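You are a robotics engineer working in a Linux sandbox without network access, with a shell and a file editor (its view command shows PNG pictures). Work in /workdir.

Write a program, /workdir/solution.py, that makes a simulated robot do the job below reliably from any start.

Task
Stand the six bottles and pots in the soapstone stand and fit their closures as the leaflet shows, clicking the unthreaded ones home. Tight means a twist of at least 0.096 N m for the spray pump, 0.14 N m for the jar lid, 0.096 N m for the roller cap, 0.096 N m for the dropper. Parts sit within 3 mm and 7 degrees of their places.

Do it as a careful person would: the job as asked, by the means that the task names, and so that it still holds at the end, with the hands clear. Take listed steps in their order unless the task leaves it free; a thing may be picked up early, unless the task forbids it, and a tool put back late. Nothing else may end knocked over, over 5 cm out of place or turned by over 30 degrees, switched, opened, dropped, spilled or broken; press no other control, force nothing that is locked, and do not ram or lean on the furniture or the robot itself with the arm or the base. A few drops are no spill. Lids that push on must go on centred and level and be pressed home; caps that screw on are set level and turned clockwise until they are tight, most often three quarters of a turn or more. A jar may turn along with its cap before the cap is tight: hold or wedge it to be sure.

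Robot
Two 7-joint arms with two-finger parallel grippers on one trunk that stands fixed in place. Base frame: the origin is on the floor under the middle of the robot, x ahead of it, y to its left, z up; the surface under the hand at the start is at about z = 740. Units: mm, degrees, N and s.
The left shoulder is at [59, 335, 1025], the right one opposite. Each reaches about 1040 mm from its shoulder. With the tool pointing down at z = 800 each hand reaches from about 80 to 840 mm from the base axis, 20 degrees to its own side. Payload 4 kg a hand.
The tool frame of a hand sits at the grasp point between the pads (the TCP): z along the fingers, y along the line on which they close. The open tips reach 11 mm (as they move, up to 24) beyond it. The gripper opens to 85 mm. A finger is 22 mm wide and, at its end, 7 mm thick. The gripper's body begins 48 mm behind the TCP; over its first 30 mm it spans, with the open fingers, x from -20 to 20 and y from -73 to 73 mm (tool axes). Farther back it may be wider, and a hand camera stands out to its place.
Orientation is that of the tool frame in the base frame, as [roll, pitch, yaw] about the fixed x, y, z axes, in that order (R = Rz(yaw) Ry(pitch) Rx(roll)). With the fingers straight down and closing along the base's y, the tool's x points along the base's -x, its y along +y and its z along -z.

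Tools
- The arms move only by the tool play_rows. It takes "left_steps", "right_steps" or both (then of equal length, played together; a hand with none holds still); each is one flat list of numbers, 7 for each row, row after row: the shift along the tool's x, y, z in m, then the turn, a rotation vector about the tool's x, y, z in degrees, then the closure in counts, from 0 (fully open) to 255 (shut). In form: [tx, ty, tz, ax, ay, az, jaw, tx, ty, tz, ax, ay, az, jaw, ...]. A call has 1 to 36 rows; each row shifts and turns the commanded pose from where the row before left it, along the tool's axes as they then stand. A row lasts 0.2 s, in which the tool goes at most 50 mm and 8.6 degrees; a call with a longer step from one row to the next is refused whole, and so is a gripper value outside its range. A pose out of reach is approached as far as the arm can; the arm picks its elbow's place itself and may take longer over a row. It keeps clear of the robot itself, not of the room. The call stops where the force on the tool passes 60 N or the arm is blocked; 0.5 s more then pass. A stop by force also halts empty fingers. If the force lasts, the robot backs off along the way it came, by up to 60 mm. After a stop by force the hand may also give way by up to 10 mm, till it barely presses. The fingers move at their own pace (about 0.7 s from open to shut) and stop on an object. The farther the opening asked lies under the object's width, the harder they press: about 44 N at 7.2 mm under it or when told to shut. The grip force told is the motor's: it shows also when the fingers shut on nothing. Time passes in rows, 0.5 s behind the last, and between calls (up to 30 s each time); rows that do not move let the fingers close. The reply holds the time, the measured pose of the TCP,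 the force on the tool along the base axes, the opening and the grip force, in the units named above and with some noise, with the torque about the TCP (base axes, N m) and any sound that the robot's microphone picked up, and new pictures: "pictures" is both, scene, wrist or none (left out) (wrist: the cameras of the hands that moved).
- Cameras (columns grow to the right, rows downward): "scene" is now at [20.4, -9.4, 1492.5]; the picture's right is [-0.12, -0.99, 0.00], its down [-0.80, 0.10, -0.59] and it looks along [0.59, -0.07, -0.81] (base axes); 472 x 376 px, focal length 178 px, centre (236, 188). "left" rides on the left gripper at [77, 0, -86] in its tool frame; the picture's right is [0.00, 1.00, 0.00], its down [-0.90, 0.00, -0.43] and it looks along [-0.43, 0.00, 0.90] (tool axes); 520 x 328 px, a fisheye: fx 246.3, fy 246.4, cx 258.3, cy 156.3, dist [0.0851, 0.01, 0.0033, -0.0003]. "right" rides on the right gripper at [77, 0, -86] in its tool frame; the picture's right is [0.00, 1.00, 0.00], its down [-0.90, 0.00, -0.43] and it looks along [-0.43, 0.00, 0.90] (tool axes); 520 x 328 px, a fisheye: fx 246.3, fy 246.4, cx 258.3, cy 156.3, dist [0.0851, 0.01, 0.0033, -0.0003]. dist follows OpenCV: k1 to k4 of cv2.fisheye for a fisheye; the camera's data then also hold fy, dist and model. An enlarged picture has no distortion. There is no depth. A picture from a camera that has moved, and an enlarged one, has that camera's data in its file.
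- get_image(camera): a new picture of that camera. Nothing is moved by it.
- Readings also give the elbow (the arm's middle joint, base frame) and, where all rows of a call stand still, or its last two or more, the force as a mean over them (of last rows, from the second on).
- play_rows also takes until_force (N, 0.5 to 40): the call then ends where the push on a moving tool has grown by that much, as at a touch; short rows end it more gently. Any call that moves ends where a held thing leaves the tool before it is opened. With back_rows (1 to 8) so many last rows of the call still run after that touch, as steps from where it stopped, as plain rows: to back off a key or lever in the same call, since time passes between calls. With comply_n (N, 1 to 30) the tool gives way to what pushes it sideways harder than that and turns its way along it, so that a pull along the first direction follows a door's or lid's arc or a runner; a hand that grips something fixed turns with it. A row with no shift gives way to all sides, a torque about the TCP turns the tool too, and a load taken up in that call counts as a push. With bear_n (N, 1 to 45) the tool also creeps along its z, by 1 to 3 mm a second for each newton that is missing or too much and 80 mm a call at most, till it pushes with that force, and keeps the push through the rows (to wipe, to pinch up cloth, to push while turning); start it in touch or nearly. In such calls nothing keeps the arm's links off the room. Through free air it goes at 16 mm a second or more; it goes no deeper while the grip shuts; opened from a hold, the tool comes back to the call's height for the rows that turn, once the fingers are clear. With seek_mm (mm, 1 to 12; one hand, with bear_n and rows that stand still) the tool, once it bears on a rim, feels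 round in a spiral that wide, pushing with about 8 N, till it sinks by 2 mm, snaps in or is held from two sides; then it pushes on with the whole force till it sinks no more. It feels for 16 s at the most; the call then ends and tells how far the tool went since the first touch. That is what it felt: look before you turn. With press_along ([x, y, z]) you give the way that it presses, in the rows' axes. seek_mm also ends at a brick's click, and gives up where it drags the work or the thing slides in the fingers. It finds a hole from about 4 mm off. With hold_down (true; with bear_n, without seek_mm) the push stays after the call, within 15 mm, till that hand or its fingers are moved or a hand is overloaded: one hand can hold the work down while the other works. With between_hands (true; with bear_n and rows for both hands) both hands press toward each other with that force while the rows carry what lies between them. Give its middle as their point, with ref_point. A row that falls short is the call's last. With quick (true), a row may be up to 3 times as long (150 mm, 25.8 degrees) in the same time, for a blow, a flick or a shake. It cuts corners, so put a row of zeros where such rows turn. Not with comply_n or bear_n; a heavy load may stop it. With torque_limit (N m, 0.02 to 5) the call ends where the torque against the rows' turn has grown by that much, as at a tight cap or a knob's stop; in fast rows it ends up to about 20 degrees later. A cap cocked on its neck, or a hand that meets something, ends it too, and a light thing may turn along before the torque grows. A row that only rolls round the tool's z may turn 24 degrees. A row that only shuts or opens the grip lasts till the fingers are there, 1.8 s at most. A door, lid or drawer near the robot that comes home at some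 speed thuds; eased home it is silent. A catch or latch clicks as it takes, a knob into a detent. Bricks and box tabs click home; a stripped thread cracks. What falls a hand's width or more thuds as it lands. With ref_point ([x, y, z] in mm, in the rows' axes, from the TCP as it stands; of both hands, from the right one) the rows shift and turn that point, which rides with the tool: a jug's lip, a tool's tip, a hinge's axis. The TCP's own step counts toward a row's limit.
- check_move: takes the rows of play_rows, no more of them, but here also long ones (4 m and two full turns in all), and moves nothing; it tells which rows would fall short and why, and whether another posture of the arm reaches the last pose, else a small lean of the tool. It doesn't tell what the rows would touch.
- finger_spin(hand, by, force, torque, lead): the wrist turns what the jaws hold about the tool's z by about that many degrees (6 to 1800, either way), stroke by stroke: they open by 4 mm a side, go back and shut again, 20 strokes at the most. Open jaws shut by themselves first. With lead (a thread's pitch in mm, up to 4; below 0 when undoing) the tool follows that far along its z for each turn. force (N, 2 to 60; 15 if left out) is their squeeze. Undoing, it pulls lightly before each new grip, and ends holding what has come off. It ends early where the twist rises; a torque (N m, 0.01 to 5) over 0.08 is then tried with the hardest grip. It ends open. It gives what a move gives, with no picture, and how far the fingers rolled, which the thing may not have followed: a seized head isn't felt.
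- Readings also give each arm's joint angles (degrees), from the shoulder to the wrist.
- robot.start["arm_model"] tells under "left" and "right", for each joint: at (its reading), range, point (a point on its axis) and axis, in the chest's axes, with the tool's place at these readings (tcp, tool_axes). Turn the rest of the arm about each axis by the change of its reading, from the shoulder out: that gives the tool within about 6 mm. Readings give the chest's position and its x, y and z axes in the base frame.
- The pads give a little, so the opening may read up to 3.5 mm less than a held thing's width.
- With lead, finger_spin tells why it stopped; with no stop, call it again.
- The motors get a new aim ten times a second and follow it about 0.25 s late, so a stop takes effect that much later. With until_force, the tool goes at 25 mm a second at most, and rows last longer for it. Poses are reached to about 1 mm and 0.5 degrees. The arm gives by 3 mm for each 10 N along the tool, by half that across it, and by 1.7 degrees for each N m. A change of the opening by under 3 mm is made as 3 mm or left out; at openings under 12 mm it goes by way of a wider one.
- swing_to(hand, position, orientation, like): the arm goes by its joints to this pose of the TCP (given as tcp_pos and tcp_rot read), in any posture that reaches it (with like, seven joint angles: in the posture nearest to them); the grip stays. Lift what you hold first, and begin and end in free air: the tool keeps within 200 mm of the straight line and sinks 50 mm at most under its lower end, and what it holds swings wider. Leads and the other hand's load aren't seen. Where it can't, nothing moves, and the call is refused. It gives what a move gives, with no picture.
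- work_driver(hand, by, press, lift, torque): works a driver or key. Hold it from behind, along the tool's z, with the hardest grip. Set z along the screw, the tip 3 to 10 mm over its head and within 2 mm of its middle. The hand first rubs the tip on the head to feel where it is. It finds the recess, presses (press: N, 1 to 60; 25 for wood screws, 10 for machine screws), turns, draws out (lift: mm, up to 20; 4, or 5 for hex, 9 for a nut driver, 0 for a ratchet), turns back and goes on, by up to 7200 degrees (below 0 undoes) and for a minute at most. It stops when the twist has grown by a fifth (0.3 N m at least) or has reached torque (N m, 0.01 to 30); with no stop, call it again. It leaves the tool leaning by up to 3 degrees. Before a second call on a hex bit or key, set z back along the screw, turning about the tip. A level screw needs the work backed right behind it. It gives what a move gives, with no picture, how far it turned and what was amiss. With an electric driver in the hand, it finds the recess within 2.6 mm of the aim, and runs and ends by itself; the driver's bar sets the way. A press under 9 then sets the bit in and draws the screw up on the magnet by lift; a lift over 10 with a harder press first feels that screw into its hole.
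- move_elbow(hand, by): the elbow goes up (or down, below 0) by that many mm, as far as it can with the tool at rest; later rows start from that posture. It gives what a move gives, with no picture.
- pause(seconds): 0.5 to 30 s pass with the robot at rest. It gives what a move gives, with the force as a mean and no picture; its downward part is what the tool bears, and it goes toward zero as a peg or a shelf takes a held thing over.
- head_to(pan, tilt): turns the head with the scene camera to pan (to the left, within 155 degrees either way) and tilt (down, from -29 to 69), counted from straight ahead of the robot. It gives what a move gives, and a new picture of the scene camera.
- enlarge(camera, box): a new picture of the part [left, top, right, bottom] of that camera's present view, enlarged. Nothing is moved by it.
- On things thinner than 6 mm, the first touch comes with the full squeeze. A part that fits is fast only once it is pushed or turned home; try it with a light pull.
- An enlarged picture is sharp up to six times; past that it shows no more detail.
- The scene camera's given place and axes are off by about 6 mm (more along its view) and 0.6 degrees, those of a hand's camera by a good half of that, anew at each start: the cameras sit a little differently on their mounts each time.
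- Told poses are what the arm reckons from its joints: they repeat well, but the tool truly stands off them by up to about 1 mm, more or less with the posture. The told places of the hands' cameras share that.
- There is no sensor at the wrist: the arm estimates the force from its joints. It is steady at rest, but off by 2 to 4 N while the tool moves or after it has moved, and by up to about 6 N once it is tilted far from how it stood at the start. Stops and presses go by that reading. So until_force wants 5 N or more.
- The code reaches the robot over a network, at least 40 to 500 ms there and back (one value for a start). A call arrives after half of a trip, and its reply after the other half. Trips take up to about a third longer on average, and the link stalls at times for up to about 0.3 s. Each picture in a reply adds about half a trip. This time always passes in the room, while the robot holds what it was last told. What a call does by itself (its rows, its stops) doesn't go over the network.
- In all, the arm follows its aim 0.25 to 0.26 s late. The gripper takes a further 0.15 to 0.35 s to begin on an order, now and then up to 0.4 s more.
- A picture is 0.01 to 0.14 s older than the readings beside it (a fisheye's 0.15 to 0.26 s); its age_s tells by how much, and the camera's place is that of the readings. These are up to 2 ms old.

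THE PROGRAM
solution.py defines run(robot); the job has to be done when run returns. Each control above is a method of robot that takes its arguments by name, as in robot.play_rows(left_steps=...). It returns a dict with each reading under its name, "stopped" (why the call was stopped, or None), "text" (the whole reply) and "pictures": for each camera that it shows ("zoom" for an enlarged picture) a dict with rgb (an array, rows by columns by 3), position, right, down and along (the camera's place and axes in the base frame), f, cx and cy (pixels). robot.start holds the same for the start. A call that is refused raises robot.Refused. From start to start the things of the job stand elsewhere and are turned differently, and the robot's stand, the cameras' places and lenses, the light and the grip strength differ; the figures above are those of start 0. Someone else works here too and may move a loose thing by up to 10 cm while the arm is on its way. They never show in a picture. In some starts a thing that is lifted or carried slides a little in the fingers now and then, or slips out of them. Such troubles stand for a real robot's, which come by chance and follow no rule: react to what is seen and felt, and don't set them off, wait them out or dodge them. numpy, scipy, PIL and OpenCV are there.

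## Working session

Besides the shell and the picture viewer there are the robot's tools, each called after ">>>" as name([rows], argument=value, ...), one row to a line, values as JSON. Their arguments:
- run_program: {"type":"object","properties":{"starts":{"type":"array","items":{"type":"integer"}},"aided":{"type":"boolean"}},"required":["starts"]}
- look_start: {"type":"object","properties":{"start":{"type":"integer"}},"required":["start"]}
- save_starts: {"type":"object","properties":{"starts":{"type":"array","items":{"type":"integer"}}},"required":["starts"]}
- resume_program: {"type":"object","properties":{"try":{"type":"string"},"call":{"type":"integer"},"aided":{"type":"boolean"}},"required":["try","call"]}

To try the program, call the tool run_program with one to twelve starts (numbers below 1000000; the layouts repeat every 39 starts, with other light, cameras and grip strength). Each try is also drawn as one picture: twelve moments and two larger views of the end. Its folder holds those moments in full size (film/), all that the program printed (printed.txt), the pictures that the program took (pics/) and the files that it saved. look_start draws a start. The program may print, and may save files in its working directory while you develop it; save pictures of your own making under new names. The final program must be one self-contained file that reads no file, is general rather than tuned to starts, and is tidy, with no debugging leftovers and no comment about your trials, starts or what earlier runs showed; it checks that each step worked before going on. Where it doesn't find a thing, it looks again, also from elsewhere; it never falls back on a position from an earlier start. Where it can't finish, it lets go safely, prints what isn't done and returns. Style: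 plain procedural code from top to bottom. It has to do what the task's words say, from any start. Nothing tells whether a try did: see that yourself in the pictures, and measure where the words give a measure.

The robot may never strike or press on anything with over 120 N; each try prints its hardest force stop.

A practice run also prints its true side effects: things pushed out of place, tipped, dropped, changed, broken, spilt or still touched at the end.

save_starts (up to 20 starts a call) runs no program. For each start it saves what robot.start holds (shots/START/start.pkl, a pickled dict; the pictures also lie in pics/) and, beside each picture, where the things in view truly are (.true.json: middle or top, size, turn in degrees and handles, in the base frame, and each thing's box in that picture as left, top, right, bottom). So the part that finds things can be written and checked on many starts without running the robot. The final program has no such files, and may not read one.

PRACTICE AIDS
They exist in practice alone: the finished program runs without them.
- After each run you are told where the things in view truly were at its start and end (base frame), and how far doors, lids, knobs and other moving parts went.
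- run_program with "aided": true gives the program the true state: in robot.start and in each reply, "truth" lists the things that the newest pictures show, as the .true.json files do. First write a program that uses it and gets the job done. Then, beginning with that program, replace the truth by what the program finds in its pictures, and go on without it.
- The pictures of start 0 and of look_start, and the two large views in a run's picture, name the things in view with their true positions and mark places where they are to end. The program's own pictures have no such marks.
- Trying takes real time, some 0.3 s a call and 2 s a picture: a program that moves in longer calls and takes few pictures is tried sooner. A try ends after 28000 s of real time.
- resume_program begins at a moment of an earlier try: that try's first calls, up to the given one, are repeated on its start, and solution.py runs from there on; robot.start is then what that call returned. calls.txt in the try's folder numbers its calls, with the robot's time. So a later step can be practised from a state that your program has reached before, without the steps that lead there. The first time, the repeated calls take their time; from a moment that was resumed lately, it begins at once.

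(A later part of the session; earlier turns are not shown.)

```bash
cd /workdir && cat src/i_plan.py src/j_hands.py
```

```text
def grip_table(name):
    """Tool poses in a part's frame that grip it soundly, with the part's width there and a cost for each."""
    shape = PARTS[name]
    if "grips" not in shape:
        table = []
        for rank, (low, high) in enumerate(GRIPS[name]):
            axis = np.linspace(low, high, 40)[:, None] * UP
            size = 2 * np.interp(axis[:, 2] * 0.999 + 0.001 * high, *shape["rings"][:, :2].T).max()
            flat = np.interp((low + high) / 2, shape["rings"][:, 0], shape["rings"][:, 1] - shape["rings"][:, 2])
            depths = sorted({4.3 - 0.6 * flat, 4.3, 5.5, 8, 11, 15})
            tip, hand = tip_reach(size), np.array([prism(*box) for box in gripper_boxes(size + 1)])
            for tilt in (0, 180, *[side * tilt for tilt in (10, 20, 30, 40, 50, 60, 75, 90, 105, 118, 132, 150) for side in (1, -1)]):
                rotation = turn([0, tilt, 0]) @ np.diag([1.0, -1, -1])
                ends = np.array([[11, 0, tip], [-11, 0, tip]]) @ rotation.T
                span = (low - 11 * (tilt % 180 > 0), high - 4) if abs(tilt) <= 90 else (low + 4, high + 11)
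                levels = np.linspace(*span, int(np.clip((span[1] - span[0]) / 2, 2, 10)))
                for level, beyond in itertools.product(levels, depths if tilt % 180 else (11,)):
                    side, short = -1 if tilt >= 0 else 1, max(0, 4.3 - beyond)
                    foot = ends[:, 2].min() if abs(tilt) <= 90 else ends[:, 2].max()
                    pose = frame(rotation, [side * (beyond - (side * ends[:, 0]).max()), 0, level - foot])
                    x, _, z = placed(inverse(pose), axis - [side * short, 0, 0]).T
                    margin = np.minimum(np.minimum(11 - np.abs(x), tip - z), z - tip + 36)
                    hold = np.clip(margin / 2.5, 0, 1).mean() * (high - low)
                    if hold < min(4, 0.4 * (high - low)):
                        continue
                    gaps = prism_distance(placed(inverse(pose), shape["skin"]), hand).min(axis=1)
                    if gaps[:6].min() > 0 and gaps[6:].min() > 1.5:
                        lever = np.linalg.norm(axis[margin > 0].mean(axis=0) - shape["middle"])
                        cost = 4 * max(0, 1 - hold / 16) + max(0, 7 - margin.max()) / 3 + lever / 40 + short / 2 + 1.5 * rank
                        table.append((pose, size, cost))
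        spins = [frame(turn(UP * spin), [0, 0, 0]) for spin in (range(0, 360, 90) if shape["square"] else [0])]
        shape["grips"] = [np.array(column) for column in zip(*[(spin @ pose, size, cost)
                                                               for pose, size, cost in table for spin in spins])]
    return shape["grips"]


def spun(pose, count):
    """A pose turned about its own axis in equal steps, beginning with its y axis level."""
    first = np.degrees(np.arctan2(pose[2, 1], pose[2, 0])) if count > 4 and abs(pose[2, 2]) < 0.99 else 0
    return np.array([pose @ frame(turn(UP * (first + 360 * k / count)), [0, 0, 0]) for k in range(count)])


def backed(pose, distance):
    return pose @ frame(np.eye(3), [0, 0, -distance])


def lean_of(poses):
    return np.degrees(np.arccos(np.clip(-poses[..., 2, 2], -1, 1)))


def room_costs(poses, sizes, skip, most_lean, play_room):
    """What it costs for the hand to stand at each pose, open by play_room, and to come and go along its fingers."""
    cost = np.where((lean_of(poses) <= most_lean) & (np.abs(poses[:, 2, 1]) < 0.72), (lean_of(poses) / 40) ** 2, np.inf)
    for snag in SNAGS:
        alike = np.abs(np.einsum("nij,ij->nj", poses[:, :3, 1:3], snag[:3, 1:3])).min(axis=1) > 0.9
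        cost += 8 * (alike & (np.linalg.norm(poses[:, :3, 3] - snag[:3, 3], axis=1) < 20))
    grounds = ["table", "stand", *ROOM["boards"]]
    things = obstacles(skip=[*skip, *grounds, *TOWEL["rounds"]])
    ground = obstacles(skip=[name for name in [*POSES, *ROOM["fixtures"]] if name not in grounds])
    walls = np.array([ROOM["fixtures"][name] for name in ("back wall", "left wall", "trunk")])
    for size in np.unique(sizes):
        wide = size + play_room
        for prisms, opening, back, least, ample, weight in (
                (ground, size, 0, 1.2, 2.5, 0.5), (ground, wide, 0, 1.2, 2.5, 0.5), (things, wide, 0, 1.5, 8, 3),
                (things, size - 1.5, 1.5, 0.6, 2, 0.5), (things, wide, 22, 2, 8, 3), (things, wide, BACK, 4, 12, 3),
                (walls, wide, BACK, 15, 20, 0.5), (towel_rounds(), wide, 0, -25, 5, 1.5)):
            todo = np.nonzero(np.isfinite(cost) & (sizes == size))[0]
            if len(todo):
                gap = nearest(backed(poses[todo], back), hand_points(opening), prisms, ample).min(axis=1)
                cost[todo] += np.where(gap < least, np.inf, weight * (1 - gap / ample))
    return cost


def reach_costs(hand, poses, cost, rise=0.0):
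    """The costs with what the arm's posture adds to them, and the postures."""
    joints, cost, prisms = np.zeros((len(poses), 7)), cost.copy(), obstacles(hand)
    todo = np.nonzero(np.isfinite(cost))[0]
    if len(todo):
        keys = np.c_[poses[todo, :3, :3].reshape(-1, 9) * 20, poses[todo, :3, 3] / 25].round()
        _, first, same = np.unique(keys, axis=0, return_index=True, return_inverse=True)
        samples = poses[todo[first]]
        found, price = best_postures(hand, samples, angles(hand), prisms)
        samples[:, 2, 3] += rise
        price = np.maximum(price, best_postures(hand, samples, angles(hand), prisms)[1]) if rise else price
        joints[todo], cost[todo] = found[same.ravel()], cost[todo] + price[same.ravel()]
    return cost, joints


def way_in(hand, pose, near, stops):
    """Joint angles at each of some stops that the arm can pass in straight lines from a pose on, or None."""
    joints, cost = (row[0] for row in best_postures(hand, [pose], near, obstacles(hand)))
    passed = []
    for start, end in zip([pose, *stops], stops):
        path = follow(hand, joints, start, end) if np.isfinite(cost) else None
        if path is None:
            return None
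        joints = path[-1]
        passed.append((end, joints))
    return passed


def checked(name, plan, pick_near, put_near, rise):
    """A plan with its postures, if the arm has a free way to the part and on with it to the goal; else None."""
    hand, pick, put = plan["hand"], plan["start"] @ plan["grip"], plan["goal"] @ plan["grip"]
    picking = way_in(hand, pick, pick_near, [shifted(pick, UP * lift_height(name, plan["start"])), pick, backed(pick, BACK)])
    putting = picking and way_in(hand, put, put_near, [backed(put, BACK), put, shifted(put, rise * UP)])
    if putting and free_way(hand, (tool(hand), angles(hand)), picking[-1], hand_clusters(plan["size"] + plan["play"]), obstacles(hand)) \
            and free_way(hand, picking[0], putting[-1], hand_clusters(plan["size"], (name, inverse(plan["grip"]))), obstacles(hand, [name])):
        return dict(plan, posture=picking[-1][1], over=putting[-1][1])
    return None


def lift_height(name, pose):
    """How far a part has to rise to be off what it rests on and out of whatever it is in."""
    around = [part for part in [*SLEEVES, *DONE] if part in POSES and np.linalg.norm(POSES[part][:2, 3] - pose[:2, 3]) < 8]
    return max([25] + [POSES[part][2, 3] + PARTS[part]["height"] + 12 - pose[2, 3] for part in around if pose[2, 2] > 0.9])


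def plan_move(name, goals, most_lean, rise, hands=HANDS, extra=0.0):
    """The best way to take a part from where it is to one of some poses with one grip, or None."""
    grips, sizes, grip_cost = grip_table(name)
    starts = POSES[name][None] if PARTS[name]["square"] else spun(POSES[name], 24)
    ends = [poses[:, None] @ grips for poses in (starts, goals)]
    usable = (lean_of(ends[0]) <= 65).any(axis=0) & (lean_of(ends[1]) <= most_lean).any(axis=0)
    if not usable.any():
        return None
    grips, sizes, grip_cost = grips[usable], sizes[usable], grip_cost[usable]
    picks, puts = (poses[:, usable].reshape(-1, 4, 4) for poses in ends)
    for play_room in (13, 7):
        pick_room = room_costs(picks, np.tile(sizes, len(starts)), [name], 65, play_room)
        possible = np.tile(np.isfinite(pick_room).reshape(len(starts), -1).any(axis=0), len(goals))
        put_room = np.full(len(puts), np.inf)
        put_room[possible] = room_costs(puts[possible], np.tile(sizes, len(goals))[possible], [name], most_lean, 8)
        options = []
        for hand in hands:
            pick_cost, pick_joints = reach_costs(hand, picks, pick_room)
            if not np.isfinite(pick_cost).any():
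                continue
            put_cost, put_joints = reach_costs(hand, puts, put_room + (lean_of(puts) / 40) ** 2, rise)
            pick_cost, put_cost = pick_cost.reshape(len(starts), -1), put_cost.reshape(len(goals), -1) + np.reshape(extra, (-1, 1))
            total = grip_cost + pick_cost.min(axis=0) + put_cost.min(axis=0)
            for k in np.argsort(total)[:12]:
                start, goal = pick_cost[:, k].argmin(), put_cost[:, k].argmin()
                options.append((total[k], hand, k, start, goal, pick_joints[start * len(grips) + k], put_joints[goal * len(grips) + k]))
        for cost, hand, k, start, goal, pick_near, put_near in sorted(options, key=lambda option: option[0]):
            if not np.isfinite(cost):
                break
            plan = checked(name, {"cost": cost, "hand": hand, "grip": grips[k], "size": sizes[k], "play": play_room,
                                  "start": starts[start], "goal": goals[goal]}, pick_near, put_near, rise)
            if plan:
                return plan
    return None


def free_places(name, count):
    """Flat places with much room round them, where a hand works well."""
    grid = np.stack(np.meshgrid(*[np.arange(low + 90, high - 90, 15) for low, high in zip(ROOM["low"], ROOM["high"])]),
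                    axis=-1).reshape(-1, 2)
    levels = [floors(place, PARTS[name]["extent"] + 12) for place in grid]
    points = np.array([[*place, level[0]] for place, level in zip(grid, levels) if len(level) == 1])
    gaps = prism_distance(points + 14 * UP, obstacles(skip=[name, "table", *ROOM["boards"]])).min(axis=0)
    for lost in set(LAST) - set(POSES):
        gaps = np.minimum(gaps, np.linalg.norm(points - LAST[lost], axis=1) - 40)
    worth = (np.minimum(gaps - PARTS[name]["extent"], 60) - 0.05 * np.linalg.norm(points - POSES[name][:3, 3], axis=1)
             - 0.3 * np.maximum(np.abs(points[:, 0] - 500) - 110, 0) - 0.5 * np.maximum(np.abs(points[:, 1] + 30) - 380, 0))
    places = []
    for _ in range(count):
        places.append(points[worth.argmax()])
        worth[np.linalg.norm(points - places[-1], axis=1) < 90] = -np.inf
    return places


def resting_poses(name, place, tilt):
    """The poses in which a part rests at a place with its axis at a tilt."""
    turns = [(0, tilt, spin) for spin in range(0, 360, 15)] if tilt % 180 == 0 else \
        [(heading, tilt, spin) for heading in range(0, 360, 30) for spin in range(0, 360, 90)]
    shape = PARTS[name]
    return np.array([frame(rotation, place - (rotation @ shape["middle"]) * [1, 1, 0] - UP * (shape["skin"] @ rotation[2]).min())
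                     for rotation in Rotation.from_euler("ZYZ", turns, degrees=True).as_matrix()])


def raising_costs(poses):
    """For each pose of a lying part, how awkward it is for either hand to come at it aslant from its top end."""
    headings = np.degrees(np.arctan2(poses[:, 1, 2], poses[:, 0, 2]))
    slants = np.array([frame(hand_down(heading, 45), pose[:3, 3]) for heading, pose in zip(headings, poses)])
    slants = np.r_[slants, slants @ frame(turn(UP * 180), [0, 0, 0])]
    costs = [best_postures(hand, slants, angles(hand), obstacles(hand))[1] for hand in HANDS]
    return 2 * np.reshape(costs, (4, -1)).min(axis=0)


def parkings(name, lying):
    """Moves that leave a part in the open, upright or lying; a squat one may be let go aslant, to tip by itself."""
    shape = PARTS[name]
    tilt = min(shape["rests"], key=lambda rest: abs(rest - 90)) if lying else 0
    squat = 0.35 < shape["radius"] / shape["height"] < 0.7 and not shape["square"] and name not in SLEEVED
    if (abs(tilt - 90) > 15 if lying else name in SLEEVED) or not grip_ease(name, POSES[name], (), 65, 7):
        return
    for slant, place in itertools.product((0, 20) if squat else (0,), free_places(name, 6)):
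        goals, rests = resting_poses(name, place, tilt + slant), resting_poses(name, place, tilt)
        plan = plan_move(name, goals, 60, 25, extra=raising_costs(goals) if lying else 0)
        if plan:
            yield dict(plan, rest=max(rests, key=lambda pose: np.sum(pose[:3, :3] * plan["goal"][:3, :3])))


def grip_ease(name, pose, skip=(), most_lean=50, play_room=13):
    """From 0 up: how many and how good the grips are that a part at a pose allows."""
    grips, sizes, grip_cost = grip_table(name)
    starts = pose[None] if PARTS[name]["square"] else spun(pose, 12)
    picks = (starts[:, None] @ grips).reshape(-1, 4, 4)
    cost = room_costs(picks, np.tile(sizes, len(starts)), [name, *skip], most_lean, play_room) + np.tile(grip_cost, len(starts))
    return np.exp(-np.minimum(*(reach_costs(hand, picks, cost)[0] for hand in HANDS)) / 4).sum()


def touches(name, tips, toward, push):
    """Tool poses in which the shut fingers, coming along a direction toward some points, are about to touch a part
    and are free to go on by a push; and a cost for each."""
    fingers, others, own = hand_points(0), obstacles(skip=[name]), np.array(part_prisms(name, POSES[name]))
    heading, poses, costs = np.degrees(np.arctan2(push[1], push[0])), [], []
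    for yaw, lean, tip in itertools.product(range(0, 360, 90), (0, 20, -20, 35, -35), tips):
        pose = backed(frame(hand_down(heading + yaw, lean), tip + UP * 11 * abs(np.sin(np.radians(lean)))), tip_reach(0))
        line = np.array([shifted(pose, -back * toward) for back in np.arange(90, -40, -1.5)])
        touching = nearest(line, fingers[:4], own, 4).min(axis=1) < 3
        start = line[touching.argmax() - 1]
        path = [shifted(start, 4 * toward + share * push) for share in np.linspace(0, 1, 8)] + [backed(start, back) for back in (0, 20, BACK)]
        gaps = nearest(np.array(path), fingers, others, 8)
        if touching.any() and gaps.min() > 1.5 and nearest(np.array(path[-3:]), fingers, own, 4).min() > 2:
            poses.append(start)
            costs.append(abs(lean) / 12 + (tip - tips[-1])[2] / 5 - gaps[:, 4:].min() / 4)
    return np.array(poses).reshape(-1, 4, 4), np.array(costs)


def shoved(name, start, push):
    """Where the shut fingers, going some way from a pose, leave a part as it slides and turns; None if it gets jammed."""
    pose, shape, others = POSES[name], PARTS[name], obstacles(skip=[name])
    gaps = prism_distance(placed(pose, shape["skin"]) + 1.5 * UP, others).min(axis=1)
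    others, sunk = others[gaps < 60], np.r_[np.minimum(gaps[gaps < 60], 0), 0]
    for share in np.repeat(np.linspace(0, 1, 16), 3):
        prisms = np.r_[others, [prism(shifted(start, share * push), 11, 7.3, tip_reach(0) - 50, tip_reach(0) + 1.5)]]
        skin, middle = placed(pose, shape["skin"]) + 1.5 * UP, placed(pose, shape["middle"])
        gaps = prism_distance(skin, prisms) - sunk[:, None]
        row, point = np.unravel_index(gaps.argmin(), gaps.shape)
        if gaps.min() < 0:
            ahead, behind = prism_distance(skin[point] + [[[1, 0, 0], [0, 1, 0]], [[-1, 0, 0], [0, -1, 0]]], prisms[row])
            normal = unit(np.r_[ahead - behind, 0] + 0.01 * unit(push))
            lever, spread = np.cross(skin[point] - middle, normal)[2], (0.5 * shape["extent"]) ** 2
            slide = min(-gaps.min(), 3) / (1 + lever ** 2 / spread)
            pose = frame(turn(UP * np.degrees(slide * lever / spread)), middle + slide * normal) @ shifted(pose, -middle)
    return pose if gaps.min() > -1.5 else None


def dragged(name, push):
    """Where a fingertip on its top drags a part; None if something is in the way."""
    skin, others = placed(POSES[name], PARTS[name]["skin"]) + 1.5 * UP, obstacles(skip=[name])
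    gaps = [prism_distance(skin + share * push, others).min() for share in np.linspace(0, 1, 12)]
    return shifted(POSES[name], 0.8 * push) if min(gaps) > min(gaps[0], 0) - 2.5 else None


def prospect(name, pose):
    """How good it is for a part to lie at a pose: easy to grip, or at least in the open and within easy reach."""
    flat = rested(name, pose)
    pose = pose if flat is None else flat
    skin = placed(pose, PARTS[name]["skin"])
    room = prism_distance(skin, obstacles(skip=[name, "table", "stand", "leaflet's foot", *ROOM["boards"]])).min(axis=0)
    openness = np.minimum(room, 40) / 8 - np.maximum(0, np.linalg.norm(skin[:, :2], axis=1) - 760) / 12
    return 2 * np.log(grip_ease(name, pose) + 0.3 * grip_ease(name, pose, (), 65, 7) + 0.02) + np.percentile(openness, (10, 75)).mean()


def plan_nudge(name):
    """A push with the shut fingers, or a drag by the top, that brings a part to where it is easier to grip; or None."""
    skin, middle = (placed(POSES[name], PARTS[name][points]) for points in ("skin", "middle"))
    bottom, top = np.percentile(skin[:, 2], (0, 100))
    tips = np.array([[*middle[:2], level + 2.5] for level in floors(middle, 60) if bottom - 2 < level < top - 6]).reshape(-1, 3)
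    ridge = skin[skin[:, 2] > top - 1.5]
    ridge = ridge[np.argsort(ridge[:, 0])[[len(ridge) // 5, len(ridge) // 2]]]
    least, options = min(prospect(name, POSES[name]) + 0.2, -3), []
    for heading, length in itertools.product(range(0, 360, 18), (22, 42)):
        way = turn(UP * heading)[:, 0]
        right, left = np.percentile((skin - middle) @ np.cross(UP, way), (0, 100))
        for aside, extra in ((0, 0), (right + 3, 1), (left - 3, 1), (None, 4)):
            if aside is None and top - bottom > 1.4 * (left - right):
                continue
            toward = -UP if aside is None else way
            poses, cost = touches(name, ridge if aside is None else tips + aside * np.cross(UP, way), toward, way * length)
            for snag in SNAGS:
                cost = cost + 8 * (np.linalg.norm(poses[:, :3, 3] - snag[:3, 3], axis=1) < 10)
            choices = [(price[k], hand, poses[k], joints[k]) for hand in HANDS for price, joints in [reach_costs(hand, poses, cost)]
                       for k in np.nonzero(np.isfinite(price))[0]]
            for price, hand, pose, near in sorted(choices, key=lambda choice: choice[0])[:1]:
                rest = dragged(name, way * length) if aside is None else shoved(name, pose, way * (length + 4))
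                worth = -np.inf if rest is None else prospect(name, rest)
                if worth > least:
                    options.append({"cost": price + extra + length / 20 - worth, "hand": hand, "start": pose, "posture": near,
                                    "push": way * length, "drag": aside is None, "rest": rest})
    for plan in sorted(options, key=lambda option: option["cost"])[:40]:
        hand, pose = plan["hand"], plan["start"]
        stops = way_in(hand, pose, plan["posture"], [shifted(pose, plan["push"]), pose, backed(pose, BACK)])
        if stops and free_way(hand, (tool(hand), angles(hand)), stops[-1], hand_points(0), obstacles(hand)):
            return dict(plan, posture=stops[-1][1])
    return None


def squeeze(hand, size):
    """Close the jaws on a part: lightly on a wide one, and hard on a narrow one, which offers little hold."""
    set_jaws(hand, size - 3.5 if size > 20 else 0)
    if not size - 5 < width(hand) < size + 3.5:
        raise Setback(f"the jaws closed to {width(hand):.0f} mm on {size:.0f} mm")


def centred(held, level):
    """A part's pose in the tool frame once the jaws have closed on it at some height along its axis."""
    point = placed(held, UP * level)
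    axis = unit(held[:3, 2] * [1, 0, 1])
    across = unit(np.cross(axis, [0, 1, 0]))
    sides = [np.c_[across, np.cross(axis, across), axis] @ turn(UP * spin) for spin in range(0, 360, 90)]
    rotation = max(sides, key=lambda side: side[:, 0] @ held[:3, 0])
    return frame(rotation, point * [1, 0, 1] - rotation @ UP * level)


def reach_round(hand, name, pose):
    """Bring the open fingers round a part."""
    if feel(hand, pose, 9) > 2.5:
        raise Setback(f"the fingers met something on the way to the {name}")


def pick(name, plan):
    """Take hold of a part, after a last look at it."""
    hand, grip, start = plan["hand"], plan["grip"], plan["start"]
    engage(hand)
    set_jaws(hand, plan["size"] + plan["play"])
    travel(hand, backed(start @ grip, BACK), plan["posture"])
    settle()
    centre, radius = bounds(name, start)
    view = photograph(hand, ball(centre, radius + 8))
    pose = fit(name, start, [view], (3, 2, 1.2), (1.5, 1.5, 0.4, 0.4, 0.4, 0.8))
    note("last look", name, merit(name, pose, [view]), pose[:3, 3] - start[:3, 3], turn_between(start, pose))
    if merit(name, pose, [view]) < 0.4 * plausible(name):
        SNAGS.append(start @ grip)
        raise Setback(f"the {name} is not where it was")
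    try:
        reach_round(hand, name, pose @ grip)
        note("arrive", (inverse(pose @ grip) @ tool(hand))[:3, 3], turn_between(pose @ grip, tool(hand)))
        squeeze(hand, plan["size"])
    except Setback:
        SNAGS.append(pose @ grip)
        set_jaws(hand, plan["size"] + plan["play"])
        feel(hand, backed(pose @ grip, BACK), 20)
        raise
    note("grip", name, plan["size"], width(hand), NOW[hand + "_finger_force"], NOW[hand + "_wrist_force"])
    held = centred(inverse(tool(hand)) @ pose, placed(grip, UP * (tip_reach(plan["size"]) - 6))[2])
    if not PARTS[name]["square"]:
        held = max(spun(held, 4), key=lambda option: option[:3, 0] @ grip[0, :3])
    HELD[hand], GRIPPED[hand], TAKEN[hand] = (name, held), held, tool(hand) @ held
    del POSES[name]


def is_empty(hand):
    """Whether the jaws hold nothing; if they have gone slack, they are closed further to be sure."""
    if JAWS[hand] > 0 and NOW[hand + "_finger_force"] < 8:
        set_jaws(hand, 0)
    return width(hand) < 5


def check_hold(hand, also=np.zeros((0, 3))):
    """Look at the part in the hand and note how it sits there, slid or not; returns the view."""
    name, held = HELD[hand][0], GRIPPED[hand]
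    settle()
    if is_empty(hand):
        raise Setback(f"the {name} has slipped out")
    was, axes = tool(hand) @ held, tool(hand)[:3, :3]
    centre, radius = bounds(name, was)
    view = photograph(hand, np.r_[ball(centre, radius + 6), also])
    pose = fit(name, was, [view], (3, 2, 1.2), (1, 0.4, 1, 0.5, 1.5, 0.5), axes)
    best = first = (merit(name, pose, [view]), pose)
    sinking = unit(axes[:, 1] * axes[2, 1] - UP)
    pivot = frame(np.eye(3), placed(tool(hand), UP * (tip_reach(width(hand)) - 8)))
    for slide, twist in itertools.product(range(0, 33, 4), (0, -8, 8)):
        if slide > 12 and best[0] > plausible(name):
            break
        guess = shifted(pivot @ frame(turn(axes[:, 1] * twist), [0, 0, 0]) @ inverse(pivot) @ was, slide * sinking)
        pose = fit(name, guess, [view], (4, 3, 2, 1.2), (2, 0.4, 2, 0.5, 3, 0.5), axes)
        score = merit(name, pose, [view]) - 0.1 - 0.012 * angle_between(pose[:3, 2], was[:3, 2])
        if score > max(best[0], plausible(name)):
            best = (score, pose)
    new = inverse(tool(hand)) @ best[1]
    note("hold", name, first[0], best[0], placed(new, PARTS[name]["middle"]) - placed(held, PARTS[name]["middle"]),
         held[:3, :3] @ turn_between(held, new), width(hand))
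    if np.linalg.norm(placed(new, PARTS[name]["middle"]) - placed(held, PARTS[name]["middle"])) > 1.8:
        GRIPPED[hand] = new
    HELD[hand] = view["held"] = (name, new)
    return view


def let_go(hand):
    """Open the jaws a little and draw the hand back."""
    if is_empty(hand):
        raise Setback(f"the {HELD[hand][0]} has slipped out")
    name, held = HELD.pop(hand)
    POSES[name] = tool(hand) @ held
    set_jaws(hand, min(85, width(hand) + 9))
    glide(hand, backed(tool(hand), BACK), 15)


def lift(hand):
    name, held = HELD[hand]
    glide(hand, shifted(tool(hand), UP * lift_height(name, tool(hand) @ held)), 10)


def carry(hand, goal, rise, near):
    """Bring the part in the hand to some height over a goal, in a posture near a given one."""
    over = shifted(goal @ inverse(HELD[hand][1]), UP * rise)
    posture, cost = (row[0] for row in best_postures(hand, [over], near, obstacles(hand)))
    travel(hand, over, posture if np.isfinite(cost) else None)


def put_down(hand, goal):
    """Set the part in the hand down on what is below it, at about a goal."""
    check_hold(hand)
    goal = goal @ inverse(HELD[hand][1])
    feel(hand, shifted(goal, UP * 8), 14, 5)
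    touched = feel(hand, shifted(goal, -UP * 12), 6, 1.5)
    note("put down", touched, tool(hand)[:3, 3] - goal[:3, 3])
    let_go(hand)


def take(name, plan, rise):
    """Pick a part up and bring it over the goal of a plan."""
    hand = plan["hand"]
    pick(name, plan)
    lift(hand)
    check_hold(hand)
    try:
        carry(hand, plan["goal"], rise, plan["over"])
    except Setback:
        SNAGS.append(plan["start"] @ plan["grip"])
        raise


def park(name, plan):
    take(name, plan, 25)
    put_down(plan["hand"], plan["goal"])
    POSES[name] = plan["rest"]


def nudge(name, plan):
    """Push or drag a part along the table with the shut fingers; the same move is not tried again soon."""
    hand, start, way = plan["hand"], plan["start"], unit(plan["push"])
    SNAGS.append(start)
    engage(hand)
    set_jaws(hand, 0)
    travel(hand, backed(start, BACK), plan["posture"])
    if plan["drag"]:
        feel(hand, start, 7)
        feel(hand, shifted(tool(hand), -7 * UP), 5, 1.5)
        play(hand, rows_between(tool(hand), shifted(tool(hand), plan["push"]), 4, 2), bear_n=5, press_along=(-start[2, :3]).tolist())
        POSES[name] = plan["rest"]
        glide(hand, shifted(tool(hand), UP * (8 + (start - tool(hand))[2, 3])), 5)
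    elif feel(hand, start, 7) < 2.5:
        if feel(hand, shifted(tool(hand), plan["push"] + 4 * way), 8, 3) < np.linalg.norm(plan["push"]) / 2:
            POSES[name] = plan["rest"]
        glide(hand, shifted(tool(hand), -3 * way + UP), 5)
    note("nudged", name, plan["drag"], plan["push"], (tool(hand) - start)[:3, 3])
    glide(hand, backed(tool(hand), BACK), 15)


def recover():
    """After a setback, leave both hands empty and in free air."""
    for hand in list(HELD):
        name = HELD[hand][0]
        try:
            settle()
            if not is_empty(hand):
                lift(hand)
                carry(hand, TAKEN[hand], 25, angles(hand))
                put_down(hand, TAKEN[hand])
        except Setback:
            settle()
        if hand in HELD and not is_empty(hand):
            feel(hand, shifted(tool(hand), UP * (ROOM["top"] - tool(hand)[2, 3])), 6)
            POSES[name] = tool(hand) @ HELD.pop(hand)[1]
            set_jaws(hand, min(85, width(hand) + 9))
        elif hand in HELD:
            POSES[name] = tool(hand) @ HELD.pop(hand)[1]
            forget(name)
    for hand in HANDS:
        if tool(hand)[2, 3] < ROOM["top"] + 150:
            feel(hand, shifted(tool(hand), UP * 60), 15)
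```

```bash
cd /workdir && cat src/k_job.py dbg.py x5.py
```

```text
def home(name):
    """Where a part belongs."""
    if name in POCKETS:
        return POSES["stand"] @ frame(np.eye(3), [*POCKETS[name], -STAND["depth"]])
    return POSES[SEATS[name][0]] @ frame(np.eye(3), UP * SEATS[name][1])


def base_of(name):
    return name if name in POCKETS else base_of(SEATS[name][0])


def entry(name):
    """How high over its place a part is clear of what it goes into or over."""
    if name in POCKETS:
        return STAND["depth"]
    tops = [placed(POSES[part], UP * PARTS[part]["height"])[2] for part in DONE if base_of(part) == base_of(name)]
    return max(tops) - home(name)[2, 3]


def misfit(name):
    """How far a part is beside its place and over it, and how much it leans."""
    offset = bounds(name, POSES[name])[0] - bounds(name, home(name))[0]
    return np.linalg.norm(offset[:2]), offset[2], angle_between(POSES[name][:3, 2], UP)


def is_on_seat(name):
    """Whether a part sits squarely in its pocket or on its neck, home or not."""
    if name not in POSES:
        return False
    aside, above, tilt = misfit(name)
    facing = name not in LABELLED or POSES[name][:3, 1] @ home(name)[:3, 1] > 0.9
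    return aside < 3.5 and -4 < above < (3 if name in POCKETS else 10) and tilt < 8 and facing


def plan_fitting(name):
    """The move that takes a part straight to its place, or None."""
    if name not in SLEEVED and angle_between(POSES[name][:3, 2], UP) > 20:
        return None
    goals = home(name)[None] if name in LABELLED else spun(home(name), 4 if name in POCKETS else 24)
    return plan_move(name, goals, 65 if name in POINTED else 95 if name in SLEEVED else 32, entry(name) + 20)


def plan_detour(name):
    """A move that leaves a part where it can be taken on from: to its place, or else to be stood up; or None."""
    here = POSES[name]
    for lying in (False, True):
        for plan in parkings(name, lying):
            POSES[name] = shifted(plan["rest"], -0.7 * UP)
            onward = next(parkings(name, False), None) if lying and name not in SLEEVED else plan_fitting(name)
            POSES[name] = here
            if onward:
                return plan
    return None


def make_room(name):
    """Put a loose neighbour that is in the way somewhere else, or else push the part itself; False if neither can be done."""
    skin, ease = placed(POSES[name], PARTS[name]["skin"]), grip_ease(name, POSES[name])
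    gaps = {part: prism_distance(skin, np.array(part_prisms(part, POSES[part]))).min()
            for part in GRIPS if part in POSES and part not in DONE and part != name}
    for part in sorted(gaps, key=gaps.get):
        if gaps[part] < 70 and grip_ease(name, POSES[name], [part]) > 2 * ease + 0.3:
            locate(part)
            plan = next(itertools.chain(parkings(part, False), parkings(part, True)), None)
            if plan:
                note("plan", name, "moves " + part)
                park(part, plan)
                locate(part)
                return True
    plan = plan_nudge(name)
    if plan:
        note("plan", name, f"nudge {plan['hand'][0]} {plan['push'].round()} lean {lean_of(plan['start']):.0f}")
        nudge(name, plan)
    return plan is not None


def fetch(name):
    """Get a part into a hand and over its place, putting it down on the way to grip it anew if need be."""
    for _ in range(6):
        locate(name)
        plan = plan_fitting(name)
        detour = None if plan else plan_detour(name)
        note("plan", name, plan and describe(plan), detour and describe(detour))
        if plan:
            take(name, plan, entry(name) + 20)
            return plan["hand"]
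        if detour:
            park(name, detour)
        elif not make_room(name):
            break
    raise Setback(f"there is no way to grip the {name}")


def look_at_seat(hand, name):
    """From over its place, see how a part sits in the hand and where its place is."""
    if name in POCKETS:
        host, loose = "stand", (2, 2, 0.2, 0.02, 0.02, 0.3)
        view = check_hold(hand, corners(shifted(home(name), UP * STAND["depth"]), (60, 60)))
    else:
        host, loose = SEATS[name][0], (1, 1, 0.2, 0.2, 0.2, 0.5)
        view = check_hold(hand, ball(*bounds(host, POSES[host])))
    seen = fit(host, POSES[host], [view], (3, 2, 1.2), loose)
    note("seat", name, support(host, seen, [view]), seen[:3, 3] - POSES[host][:3, 3], turn_between(POSES[host], seen))
    POSES[host] = seen


def aim(hand, height):
    """The tool pose that has the part in the hand some height over its place, turned as little as can be."""
    name, held = HELD[hand]
    now, goal = tool(hand) @ held, home(name)
    if PARTS[name]["square"]:
        goal = max(spun(goal, 4), key=lambda option: option[:3, 0] @ now[:3, 0])
    else:
        goal = goal @ frame(turn(UP * turn_between(goal, now)[2]), [0, 0, 0])
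    return shifted(goal @ inverse(held), UP * height)


def height_left(hand):
    name, held = HELD[hand]
    return float((tool(hand) @ held)[2, 3] - home(name)[2, 3])


def log_state(tag, hand):
    off = (tool(hand) @ HELD[hand][1])[:3, 3] - home(HELD[hand][0])[:3, 3] if hand in HELD else tool(hand)[:3, 3]
    note(tag, off, np.array(NOW[hand + "_wrist_force"]), width(hand), LINK["clicked"])


def lower(hand, name):
    """Let the part in the hand down into its pocket or onto its neck until it bears; a plug feels round for its hole."""
    enough = 4.5 if name in POINTED else 5.5 if name in POCKETS else 8.5
    for force in (7, 11, 15):
        look_at_seat(hand, name)
        if height_left(hand) > entry(name) + 3 or force > 7:
            feel(hand, aim(hand, min(entry(name) + 5, height_left(hand))), 14, 5)
        if height_left(hand) > 32 and feel(hand, aim(hand, 24), force, 3) < 1.5:
            look_at_seat(hand, name)
        feel(hand, aim(hand, -5), force, 1.5)
        log_state("down", hand)
        if name in POINTED and enough < height_left(hand) < 10:
            reply = play(hand, [np.zeros(6)] * 2, bear_n=force + 2, seek_mm=5, press_along=(-tool(hand)[2, :3]).tolist())
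            note("  seek", extra_text())
            log_state("sought", hand)
        if height_left(hand) < enough:
            return
        glide(hand, shifted(tool(hand), UP * 7), 5)
    raise Setback(f"the {name} does not go in")


def press(hand, depth, more=0.0):
    """Push straight down, harder step by step until it clicks or has sunk by some depth, and ease off again.

    The arm gives sideways under the load; the rows make up for that as it grows and wanes. A slanted hand pushes
    only lightly. Where the hardest push is not enough, the hand is sent down by some more."""
    start, at_ease, axes = tool(hand), force_on(hand), tool(hand)[:3, :3]
    forces, last, made_up = [9, 15, 22, 30, 38, 45, 45] if lean_of(start) < 35 else [9, 15], 9, np.zeros(3)
    while forces:
        force = forces.pop(0)
        if force == 22 and JAWS[hand] > 0:
            set_jaws(hand, 0)
        aside = ((start - tool(hand))[:3, 3] + 0.15 * (force_on(hand) - at_ease)) * [1, 1, 0]
        aside += (made_up + aside) * (force - last) / max(last, 15)
        play(hand, [[*aside @ axes / 3, 0, 0, 0]] * 3, bear_n=force, press_along=(-axes[2]).tolist())
        note("  press", force, tool(hand)[:3, 3] - start[:3, 3], force_on(hand), LINK["clicked"])
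        if more and force == last == 45 and not LINK["clicked"]:
            play(hand, [[*-axes[2] * more / 2, 0, 0, 0]] * 2 + [np.zeros(6)] * 2)
        sunk = start[2, 3] - tool(hand)[2, 3]
        if sunk > depth + 6:
            play(hand, [[*axes[2] * (sunk + 0.3 * force) / 6, 0, 0, 0]] * 6)
            raise Setback(f"the {hand} hand has slid off what it pressed")
        if force >= last and (not forces or LINK["clicked"] or sunk > depth):
            forces = [eased for eased in (31, 21, 12, 5) if eased < force - 3]
        last, made_up = force, made_up + aside


def follow_stack(bottle, views):
    """Note how a bottle has shifted in its pocket, with all that is on it."""
    shift = (fit(bottle, POSES[bottle], views, (3, 2, 1.2), (1.5, 1.5, 0.1, 0.1, 0.1, 1)) - POSES[bottle])[:3, 3] * [1, 1, 0]
    note("  stack", shift)
    for part in DONE:
        if base_of(part) == bottle:
            POSES[part] = shifted(POSES[part], shift)


def look_seated(name):
    """See how a part sits at its place; it is forgotten if it isn't there."""
    centre, radius = bounds(name, shifted(home(name), 3 * UP))
    views = close_views(nearer_hand(centre), centre, radius + 10, 3, [name, "stand"])
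    if name in SEATS:
        follow_stack(base_of(name), views)
    square = level(frame(POSES[name][:3, :3], home(name)[:3, 3]))
    mouth = frame(np.eye(3), square[:3, 3] + UP * entry(name))
    cocked = [shifted(mouth @ frame(turn(turn(UP * side)[:, 0] * tilt), [0, 0, 0]) @ inverse(mouth) @ square, UP * tilt / 3.5)
              for side in range(0, 360, 45) for tilt in (14, 28)]
    best = (-1.0, None)
    for guesses_of_pose in ([POSES[name], square, shifted(square, 5 * UP), shifted(square, 10 * UP)], cocked):
        if best[0] < 2 * plausible(name):
            poses = [fit(name, pose, views, (4, 3, 2, 1.2), (3, 3, 4, 3, 3, 3)) for pose in guesses_of_pose]
            best = max([best] + [(merit(name, pose, views) - 0.003 * angle_between(pose[:3, 2], UP), pose) for pose in poses],
                       key=lambda pair: pair[0])
    score, POSES[name] = best
    note("seated", name, score, misfit(name), turn_between(home(name), POSES[name])[2] if name in POCKETS else "")
    if score < 0.8 * plausible(name):
        forget(name)
        raise Setback(f"the {name} is not in its place")
    if name in LABELLED:
        POSES[name] = turned_to_label(name, POSES[name], views)


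def set_in(name):
    """Bring a part to its place and leave it there, pressed home if it goes without turning."""
    hand = fetch(name)
    LINK["clicked"] = False
    lower(hand, name)
    checkpoint("down " + name)
    if name in SEATS and not SEATS[name][2]:
        press(hand, max(height_left(hand), 0) + 3.5)
        log_state("pressed", hand)
    let_go(hand)
    look_seated(name)


def plan_upright(name, height, opening, widest):
    """Hand, pose and posture for the fingers to stand on a part's axis, and how far they can turn clockwise from there."""
    point = np.array([*bounds(name, POSES[name])[0][:2], height])
    yaws, options = np.arange(360, 0, -10), []
    for hand, lean in itertools.product(HANDS, (0, 2, 4, 6, 9)):
        tilt = turn(lean * unit(np.cross(UP, ARMS[hand]["point"][1] - point)))
        poses = np.array([backed(frame(tilt @ hand_down(yaw), point), tip_reach(opening)) for yaw in yaws])
        prisms = obstacles(skip=[part for part in [*DONE, name] if base_of(part) == base_of(name)])
        gaps = np.min([nearest(backed(poses, back), hand_points(opening + 12), prisms, 14).min(axis=1)
                       for back in (-7, 20, BACK)], axis=0)
        joints, cost = best_postures(hand, poses, angles(hand), obstacles(hand))
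        for k, steps in itertools.product(np.nonzero(np.isfinite(cost))[0], range(min(2, widest // 10), widest // 10 + 1)):
            gap = np.take(gaps, range(k, k + steps + 1 + (steps > 0)), mode="wrap").min()
            if gap > 3 and joints[k, 6] + 10 * steps < ARMS[hand]["range"][6, 1] - 35:
                options.append((cost[k] + 1.2 * lean - gap / 3 + 25 / (steps + 1), hand, poses[k], joints[k], 10 * steps))
    for _, hand, pose, near, stroke in sorted(options, key=lambda option: option[0])[:60]:
        stops = way_in(hand, pose, near, [backed(pose, BACK)])
        if stops and free_way(hand, (tool(hand), angles(hand)), stops[0], hand_clusters(opening + 12), obstacles(hand)):
            note("upright", name, hand, lean_of(pose), stroke, stops[0][1].round())
            return hand, pose, stops[0][1], stroke
    raise Setback(f"no hand gets over the {name}")


def push_home(name):
    """Press a part home with the shut fingers on its top; a pointed one is gripped instead every other time."""
    PUSHED.append(name)
    low, high = GRIPS[name][0]
    size = 2 * PARTS[name]["radius"] if name in POINTED and PUSHED.count(name) % 2 else 0
    level = max(low + 1, high - 10) if size else PARTS[name]["height"]
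    hand, pose, posture, _ = plan_upright(name, POSES[name][2, 3] + level, size, 0)
    engage(hand)
    set_jaws(hand, size and size + 12)
    travel(hand, backed(pose, BACK), posture)
    if size:
        reach_round(hand, name, pose)
        squeeze(hand, size)
    if size or feel(hand, backed(pose, -8), 6, 2) > 1.5:
        press(hand, 6, 2.5 * (PUSHED.count(name) > 1))
    set_jaws(hand, size and size + 12)
    glide(hand, backed(pose, BACK), 15)


def screw(name):
    """Turn a closure that sits on its neck until it is tight; if it jams while still high, undo it."""
    size, pitch = 2 * PARTS[name]["radius"], 4 if PARTS[name]["radius"] > 20 else 3
    low, high = GRIPS[name][0]
    start = POSES[name][2, 3]
    hand, pose, posture, stroke = plan_upright(name, start + max(low + 4.5, high - 16), size, 120)
    engage(hand)
    set_jaws(hand, size + 12)
    travel(hand, backed(pose, BACK), posture)
    reach_round(hand, name, pose)
    turned = stops = 0
    while stops < 2 and turned < 1500:
        reply = call("finger_spin", hand=hand, by=stroke, lead=pitch, force=15, torque=1.8 * SEATS[name][2])
        turned += reply["fingers rolled"]
        stops = stops + 1 if reply["stopped"] else 0
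        note("  spin", reply["fingers rolled"], reply["strokes"], (inverse(pose) @ tool(hand))[:3, 3], (reply["stopped"] or "")[:140])
        sunk = np.clip(turned / 360 * pitch, 0, max(start - home(name)[2, 3], 0))
        back = shifted(pose, -UP * sunk)
        play(hand, rows_between(tool(hand), back, 10, 8))
    note("screwed", name, turned, stops)
    if stops:
        squeeze(hand, size)
        play(hand, [[0, 0, 0, 0, 0, -2]] * 2)
        set_jaws(hand, size + 12)
    glide(hand, backed(tool(hand), BACK), 15)
    if not stops:
        raise Setback(f"the {name} does not get tight")


def install(name):
    """Bring a part home from wherever it is, and see that it is."""
    LINK["clicked"] = False
    if is_on_seat(name):
        look_seated(name)
    if not is_on_seat(name):
        set_in(name)
        if not is_on_seat(name):
            raise Setback(f"the {name} does not sit right")
    if name in SEATS and (SEATS[name][2] or not LINK["clicked"]):
        (screw if SEATS[name][2] else push_home)(name)
        look_seated(name)
    if not is_on_seat(name) or misfit(name)[1] > 2.8 and not LINK["clicked"]:
        raise Setback(f"the {name} is not home")
    POSES[name] = level(frame(POSES[name][:3, :3], [*bounds(name, POSES[name])[0][:2], home(name)[2, 3]]))
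    DONE.append(name)


def is_due(name):
    """Whether a part is still to be fitted, with all that goes under it in place."""
    stack = [part for part in [*POCKETS, *SEATS] if base_of(part) == base_of(name)]
    return name not in DONE and all(part in DONE for part in stack[:stack.index(name)])


def attempt(step, *arguments):
    """Try a step; after a setback, free the hands. True if it worked."""
    try:
        step(*arguments)
        return True
    except Setback as setback:
        print(f"Setback: {setback}.")
    try:
        recover()
    except Setback as setback:
        print(f"Setback: {setback}.")
    return False


def run(robot):
    begin(robot)
    if any(attempt(look_over, pan) for pan in (0, -12, 12)):
        for name in [*POCKETS, *SEATS] * 2:
            for _ in range(5):
                if is_due(name) and not attempt(install, name):
                    attempt(check_stand)
    for hand in HANDS:
        attempt(rest, hand)
    undone = [name for name in [*POCKETS, *SEATS] if name not in DONE]
    print(f"Not done: {', '.join(undone)}." if undone else "All parts are in place.")


import pickle as _pickle, time as _time, copy as _copy
np.set_printoptions(precision=2, suppress=True, linewidth=170)
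DBG = {"n": 0, "views": [], "tag": "", "t0": _time.time()}
_call, _make_view = call, make_view
def call(control, **arguments):
    reply = _call(control, **arguments)
    DBG["n"] += 1
    h = arguments.get("hand") or ("left" if "left_steps" in arguments else "right" if "right_steps" in arguments else None)
    if h:
        extra = " / ".join(l for l in reply["text"].splitlines() if l.split(":")[0].strip() not in LINK["robot"].start and "joints allow" not in l and "mean force" not in l)
        opts = {k: v for k, v in arguments.items() if k in ("bear_n", "until_force", "by")}
        open("trace.txt", "a").write(f"{DBG['n']} {NOW['time_s']:.1f} {control[:4]} {h[0]} {opts or ''} {tool(h)[:3,3].round(1)} F{force_on(h)} w{width(h):.1f}/{JAWS[h]:.0f} g{NOW[h+'_finger_force']} J{angles(h).round()} {("LIKE" + str(np.round(arguments["like"]))) if "like" in arguments and np.abs(angles(h) - arguments["like"]).max() > 6 else ""} {extra[:260]}\n")
    if "truth" in reply: DBG.setdefault("truth", {}).update({t["name"]: t for t in reply["truth"]} if isinstance(reply["truth"], list) else {})
    for l in reply["text"].splitlines():
        if l.startswith("heard"): note("  ", l)
    return reply
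def make_view(picture, hand=None):
    view = _make_view(picture, hand)
    view["n"] = DBG["n"]
    DBG["views"].append(dict({k: v for k, v in view.items() if k != "rgb"}, tag=DBG["tag"], poses=dict(POSES), done=list(DONE), time=NOW["time_s"],
                             joints=angles(hand) if hand else None))
    return view
def dump():
    _pickle.dump({"views": DBG["views"], "ROOM": ROOM, "POSES": POSES, "CAMERAS": CAMERAS, "ARMS": ARMS, "NOW": {k: v for k, v in NOW.items() if k != "pictures"}, "extra": DBG.get("extra")}, open("log.pkl", "wb"))
_Setback_init = Setback.__init__
def _init(self, *a):
    _Setback_init(self, *a)
    open("setbacks.txt", "a").write(f"{DBG['n']} {NOW.get('time_s')} {a}\n")
Setback.__init__ = _init

def _fmt(x):
    if isinstance(x, (float, np.floating)): return f"{x:.2f}"
    if isinstance(x, np.ndarray) and x.shape == (4, 4): return f"<{x[:3,3].round(1)} t{angle_between(x[:3,2],UP):.1f}>"
    if isinstance(x, (list, tuple)): return "(" + " ".join(_fmt(y) for y in x) + ")"
    return str(x)
def note(*a):
    open("notes.txt", "a").write(f"{DBG['n']} {NOW['time_s']:.0f}s v{len(DBG['views'])} " + " ".join(_fmt(x) for x in a) + "\n")
def extra_text():
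    keys = [k for k in NOW if k not in ("text", "pictures")]
    return " / ".join(l for l in NOW["text"].splitlines() if l.split(":")[0].strip() not in keys or l.split(":")[0].strip() not in DBG.setdefault("keys", set(LINK["robot"].start)))[:300]
def describe(p):
    g = p['grip']
    return f"{p['hand'][0]} c{p['cost']:.1f} w{p['size']:.0f} pl{p['play']} pick{lean_of(p['start']@g):.0f} put{lean_of(p['goal']@g):.0f} tipz{(g[:3,3]+g[:3,2]*tip_reach(p['size']))[2]:.0f}"
def checkpoint(label):
    DBG.setdefault("checks", []).append((DBG["n"], label, _copy.deepcopy(dict(ROOM=ROOM, POSES=POSES, CAMERAS=CAMERAS, ARMS=ARMS, HELD=HELD, LAST=LAST, TAKEN=TAKEN, GRIPPED=GRIPPED, JAWS=JAWS, DONE=DONE))))
    _pickle.dump(DBG["checks"], open("checks.pkl", "wb"))
    note("CHECKPOINT", label)
def restore(robot, blob):
    import base64
    state = _pickle.loads(base64.b64decode(blob))
    LINK["robot"] = robot
    NOW.update(robot.start)
    for shape in PARTS.values(): prepare_shape(shape)
    for k, v in state.items():
        globals()[k].update(v) if k != "DONE" else DONE.extend(v)
_install, _run, _begin, _look_over = install, run, begin, look_over
def install(name):
    import traceback
    DBG["tag"] = name
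    checkpoint(f"begin {name}")
    try:
        _install(name)
    except Setback as e:
        note("SETBACK", name, e)
        raise
    except Exception:
        note("ERROR", traceback.format_exc()[-700:])
        raise Setback("error")
    finally:
        dump()
def look_over(pan):
    DBG["tag"] = "survey"
    if "BLOB" not in globals():
        _look_over(pan)
def begin(robot):
    restore(robot, BLOB) if "BLOB" in globals() else _begin(robot)
def print(*a):
    note("PRINT", *a)
def run(robot):
    import builtins, resource
    try:
        _run(robot)
        builtins.print("not done:", [n for n in GRIPS if n not in DONE], round(_time.process_time()), resource.getrusage(0).ru_maxrss // 1024)
    finally:
        dump()
_look_seated, _due5 = look_seated, is_due
def look_seated(name):
    try: _look_seated(name)
    finally:
        t = DBG.get("truth", {}).get(name.replace("kohl stick", "kohl stopper"))
        if t: note("  TRUE", name, t["centre"], t["foot_top_z"], t["tilt"], "seat", t["centre"][2] - PARTS[name]["height"] / 2 - 750)
def is_due(name):
    DBG.setdefault("tries", {})
    ok = _due5(name) and DBG["tries"].get(name, 0) < globals().get("CAP", 3)
    if ok: DBG["tries"][name] = DBG["tries"].get(name, 0) + 1
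    return ok
```

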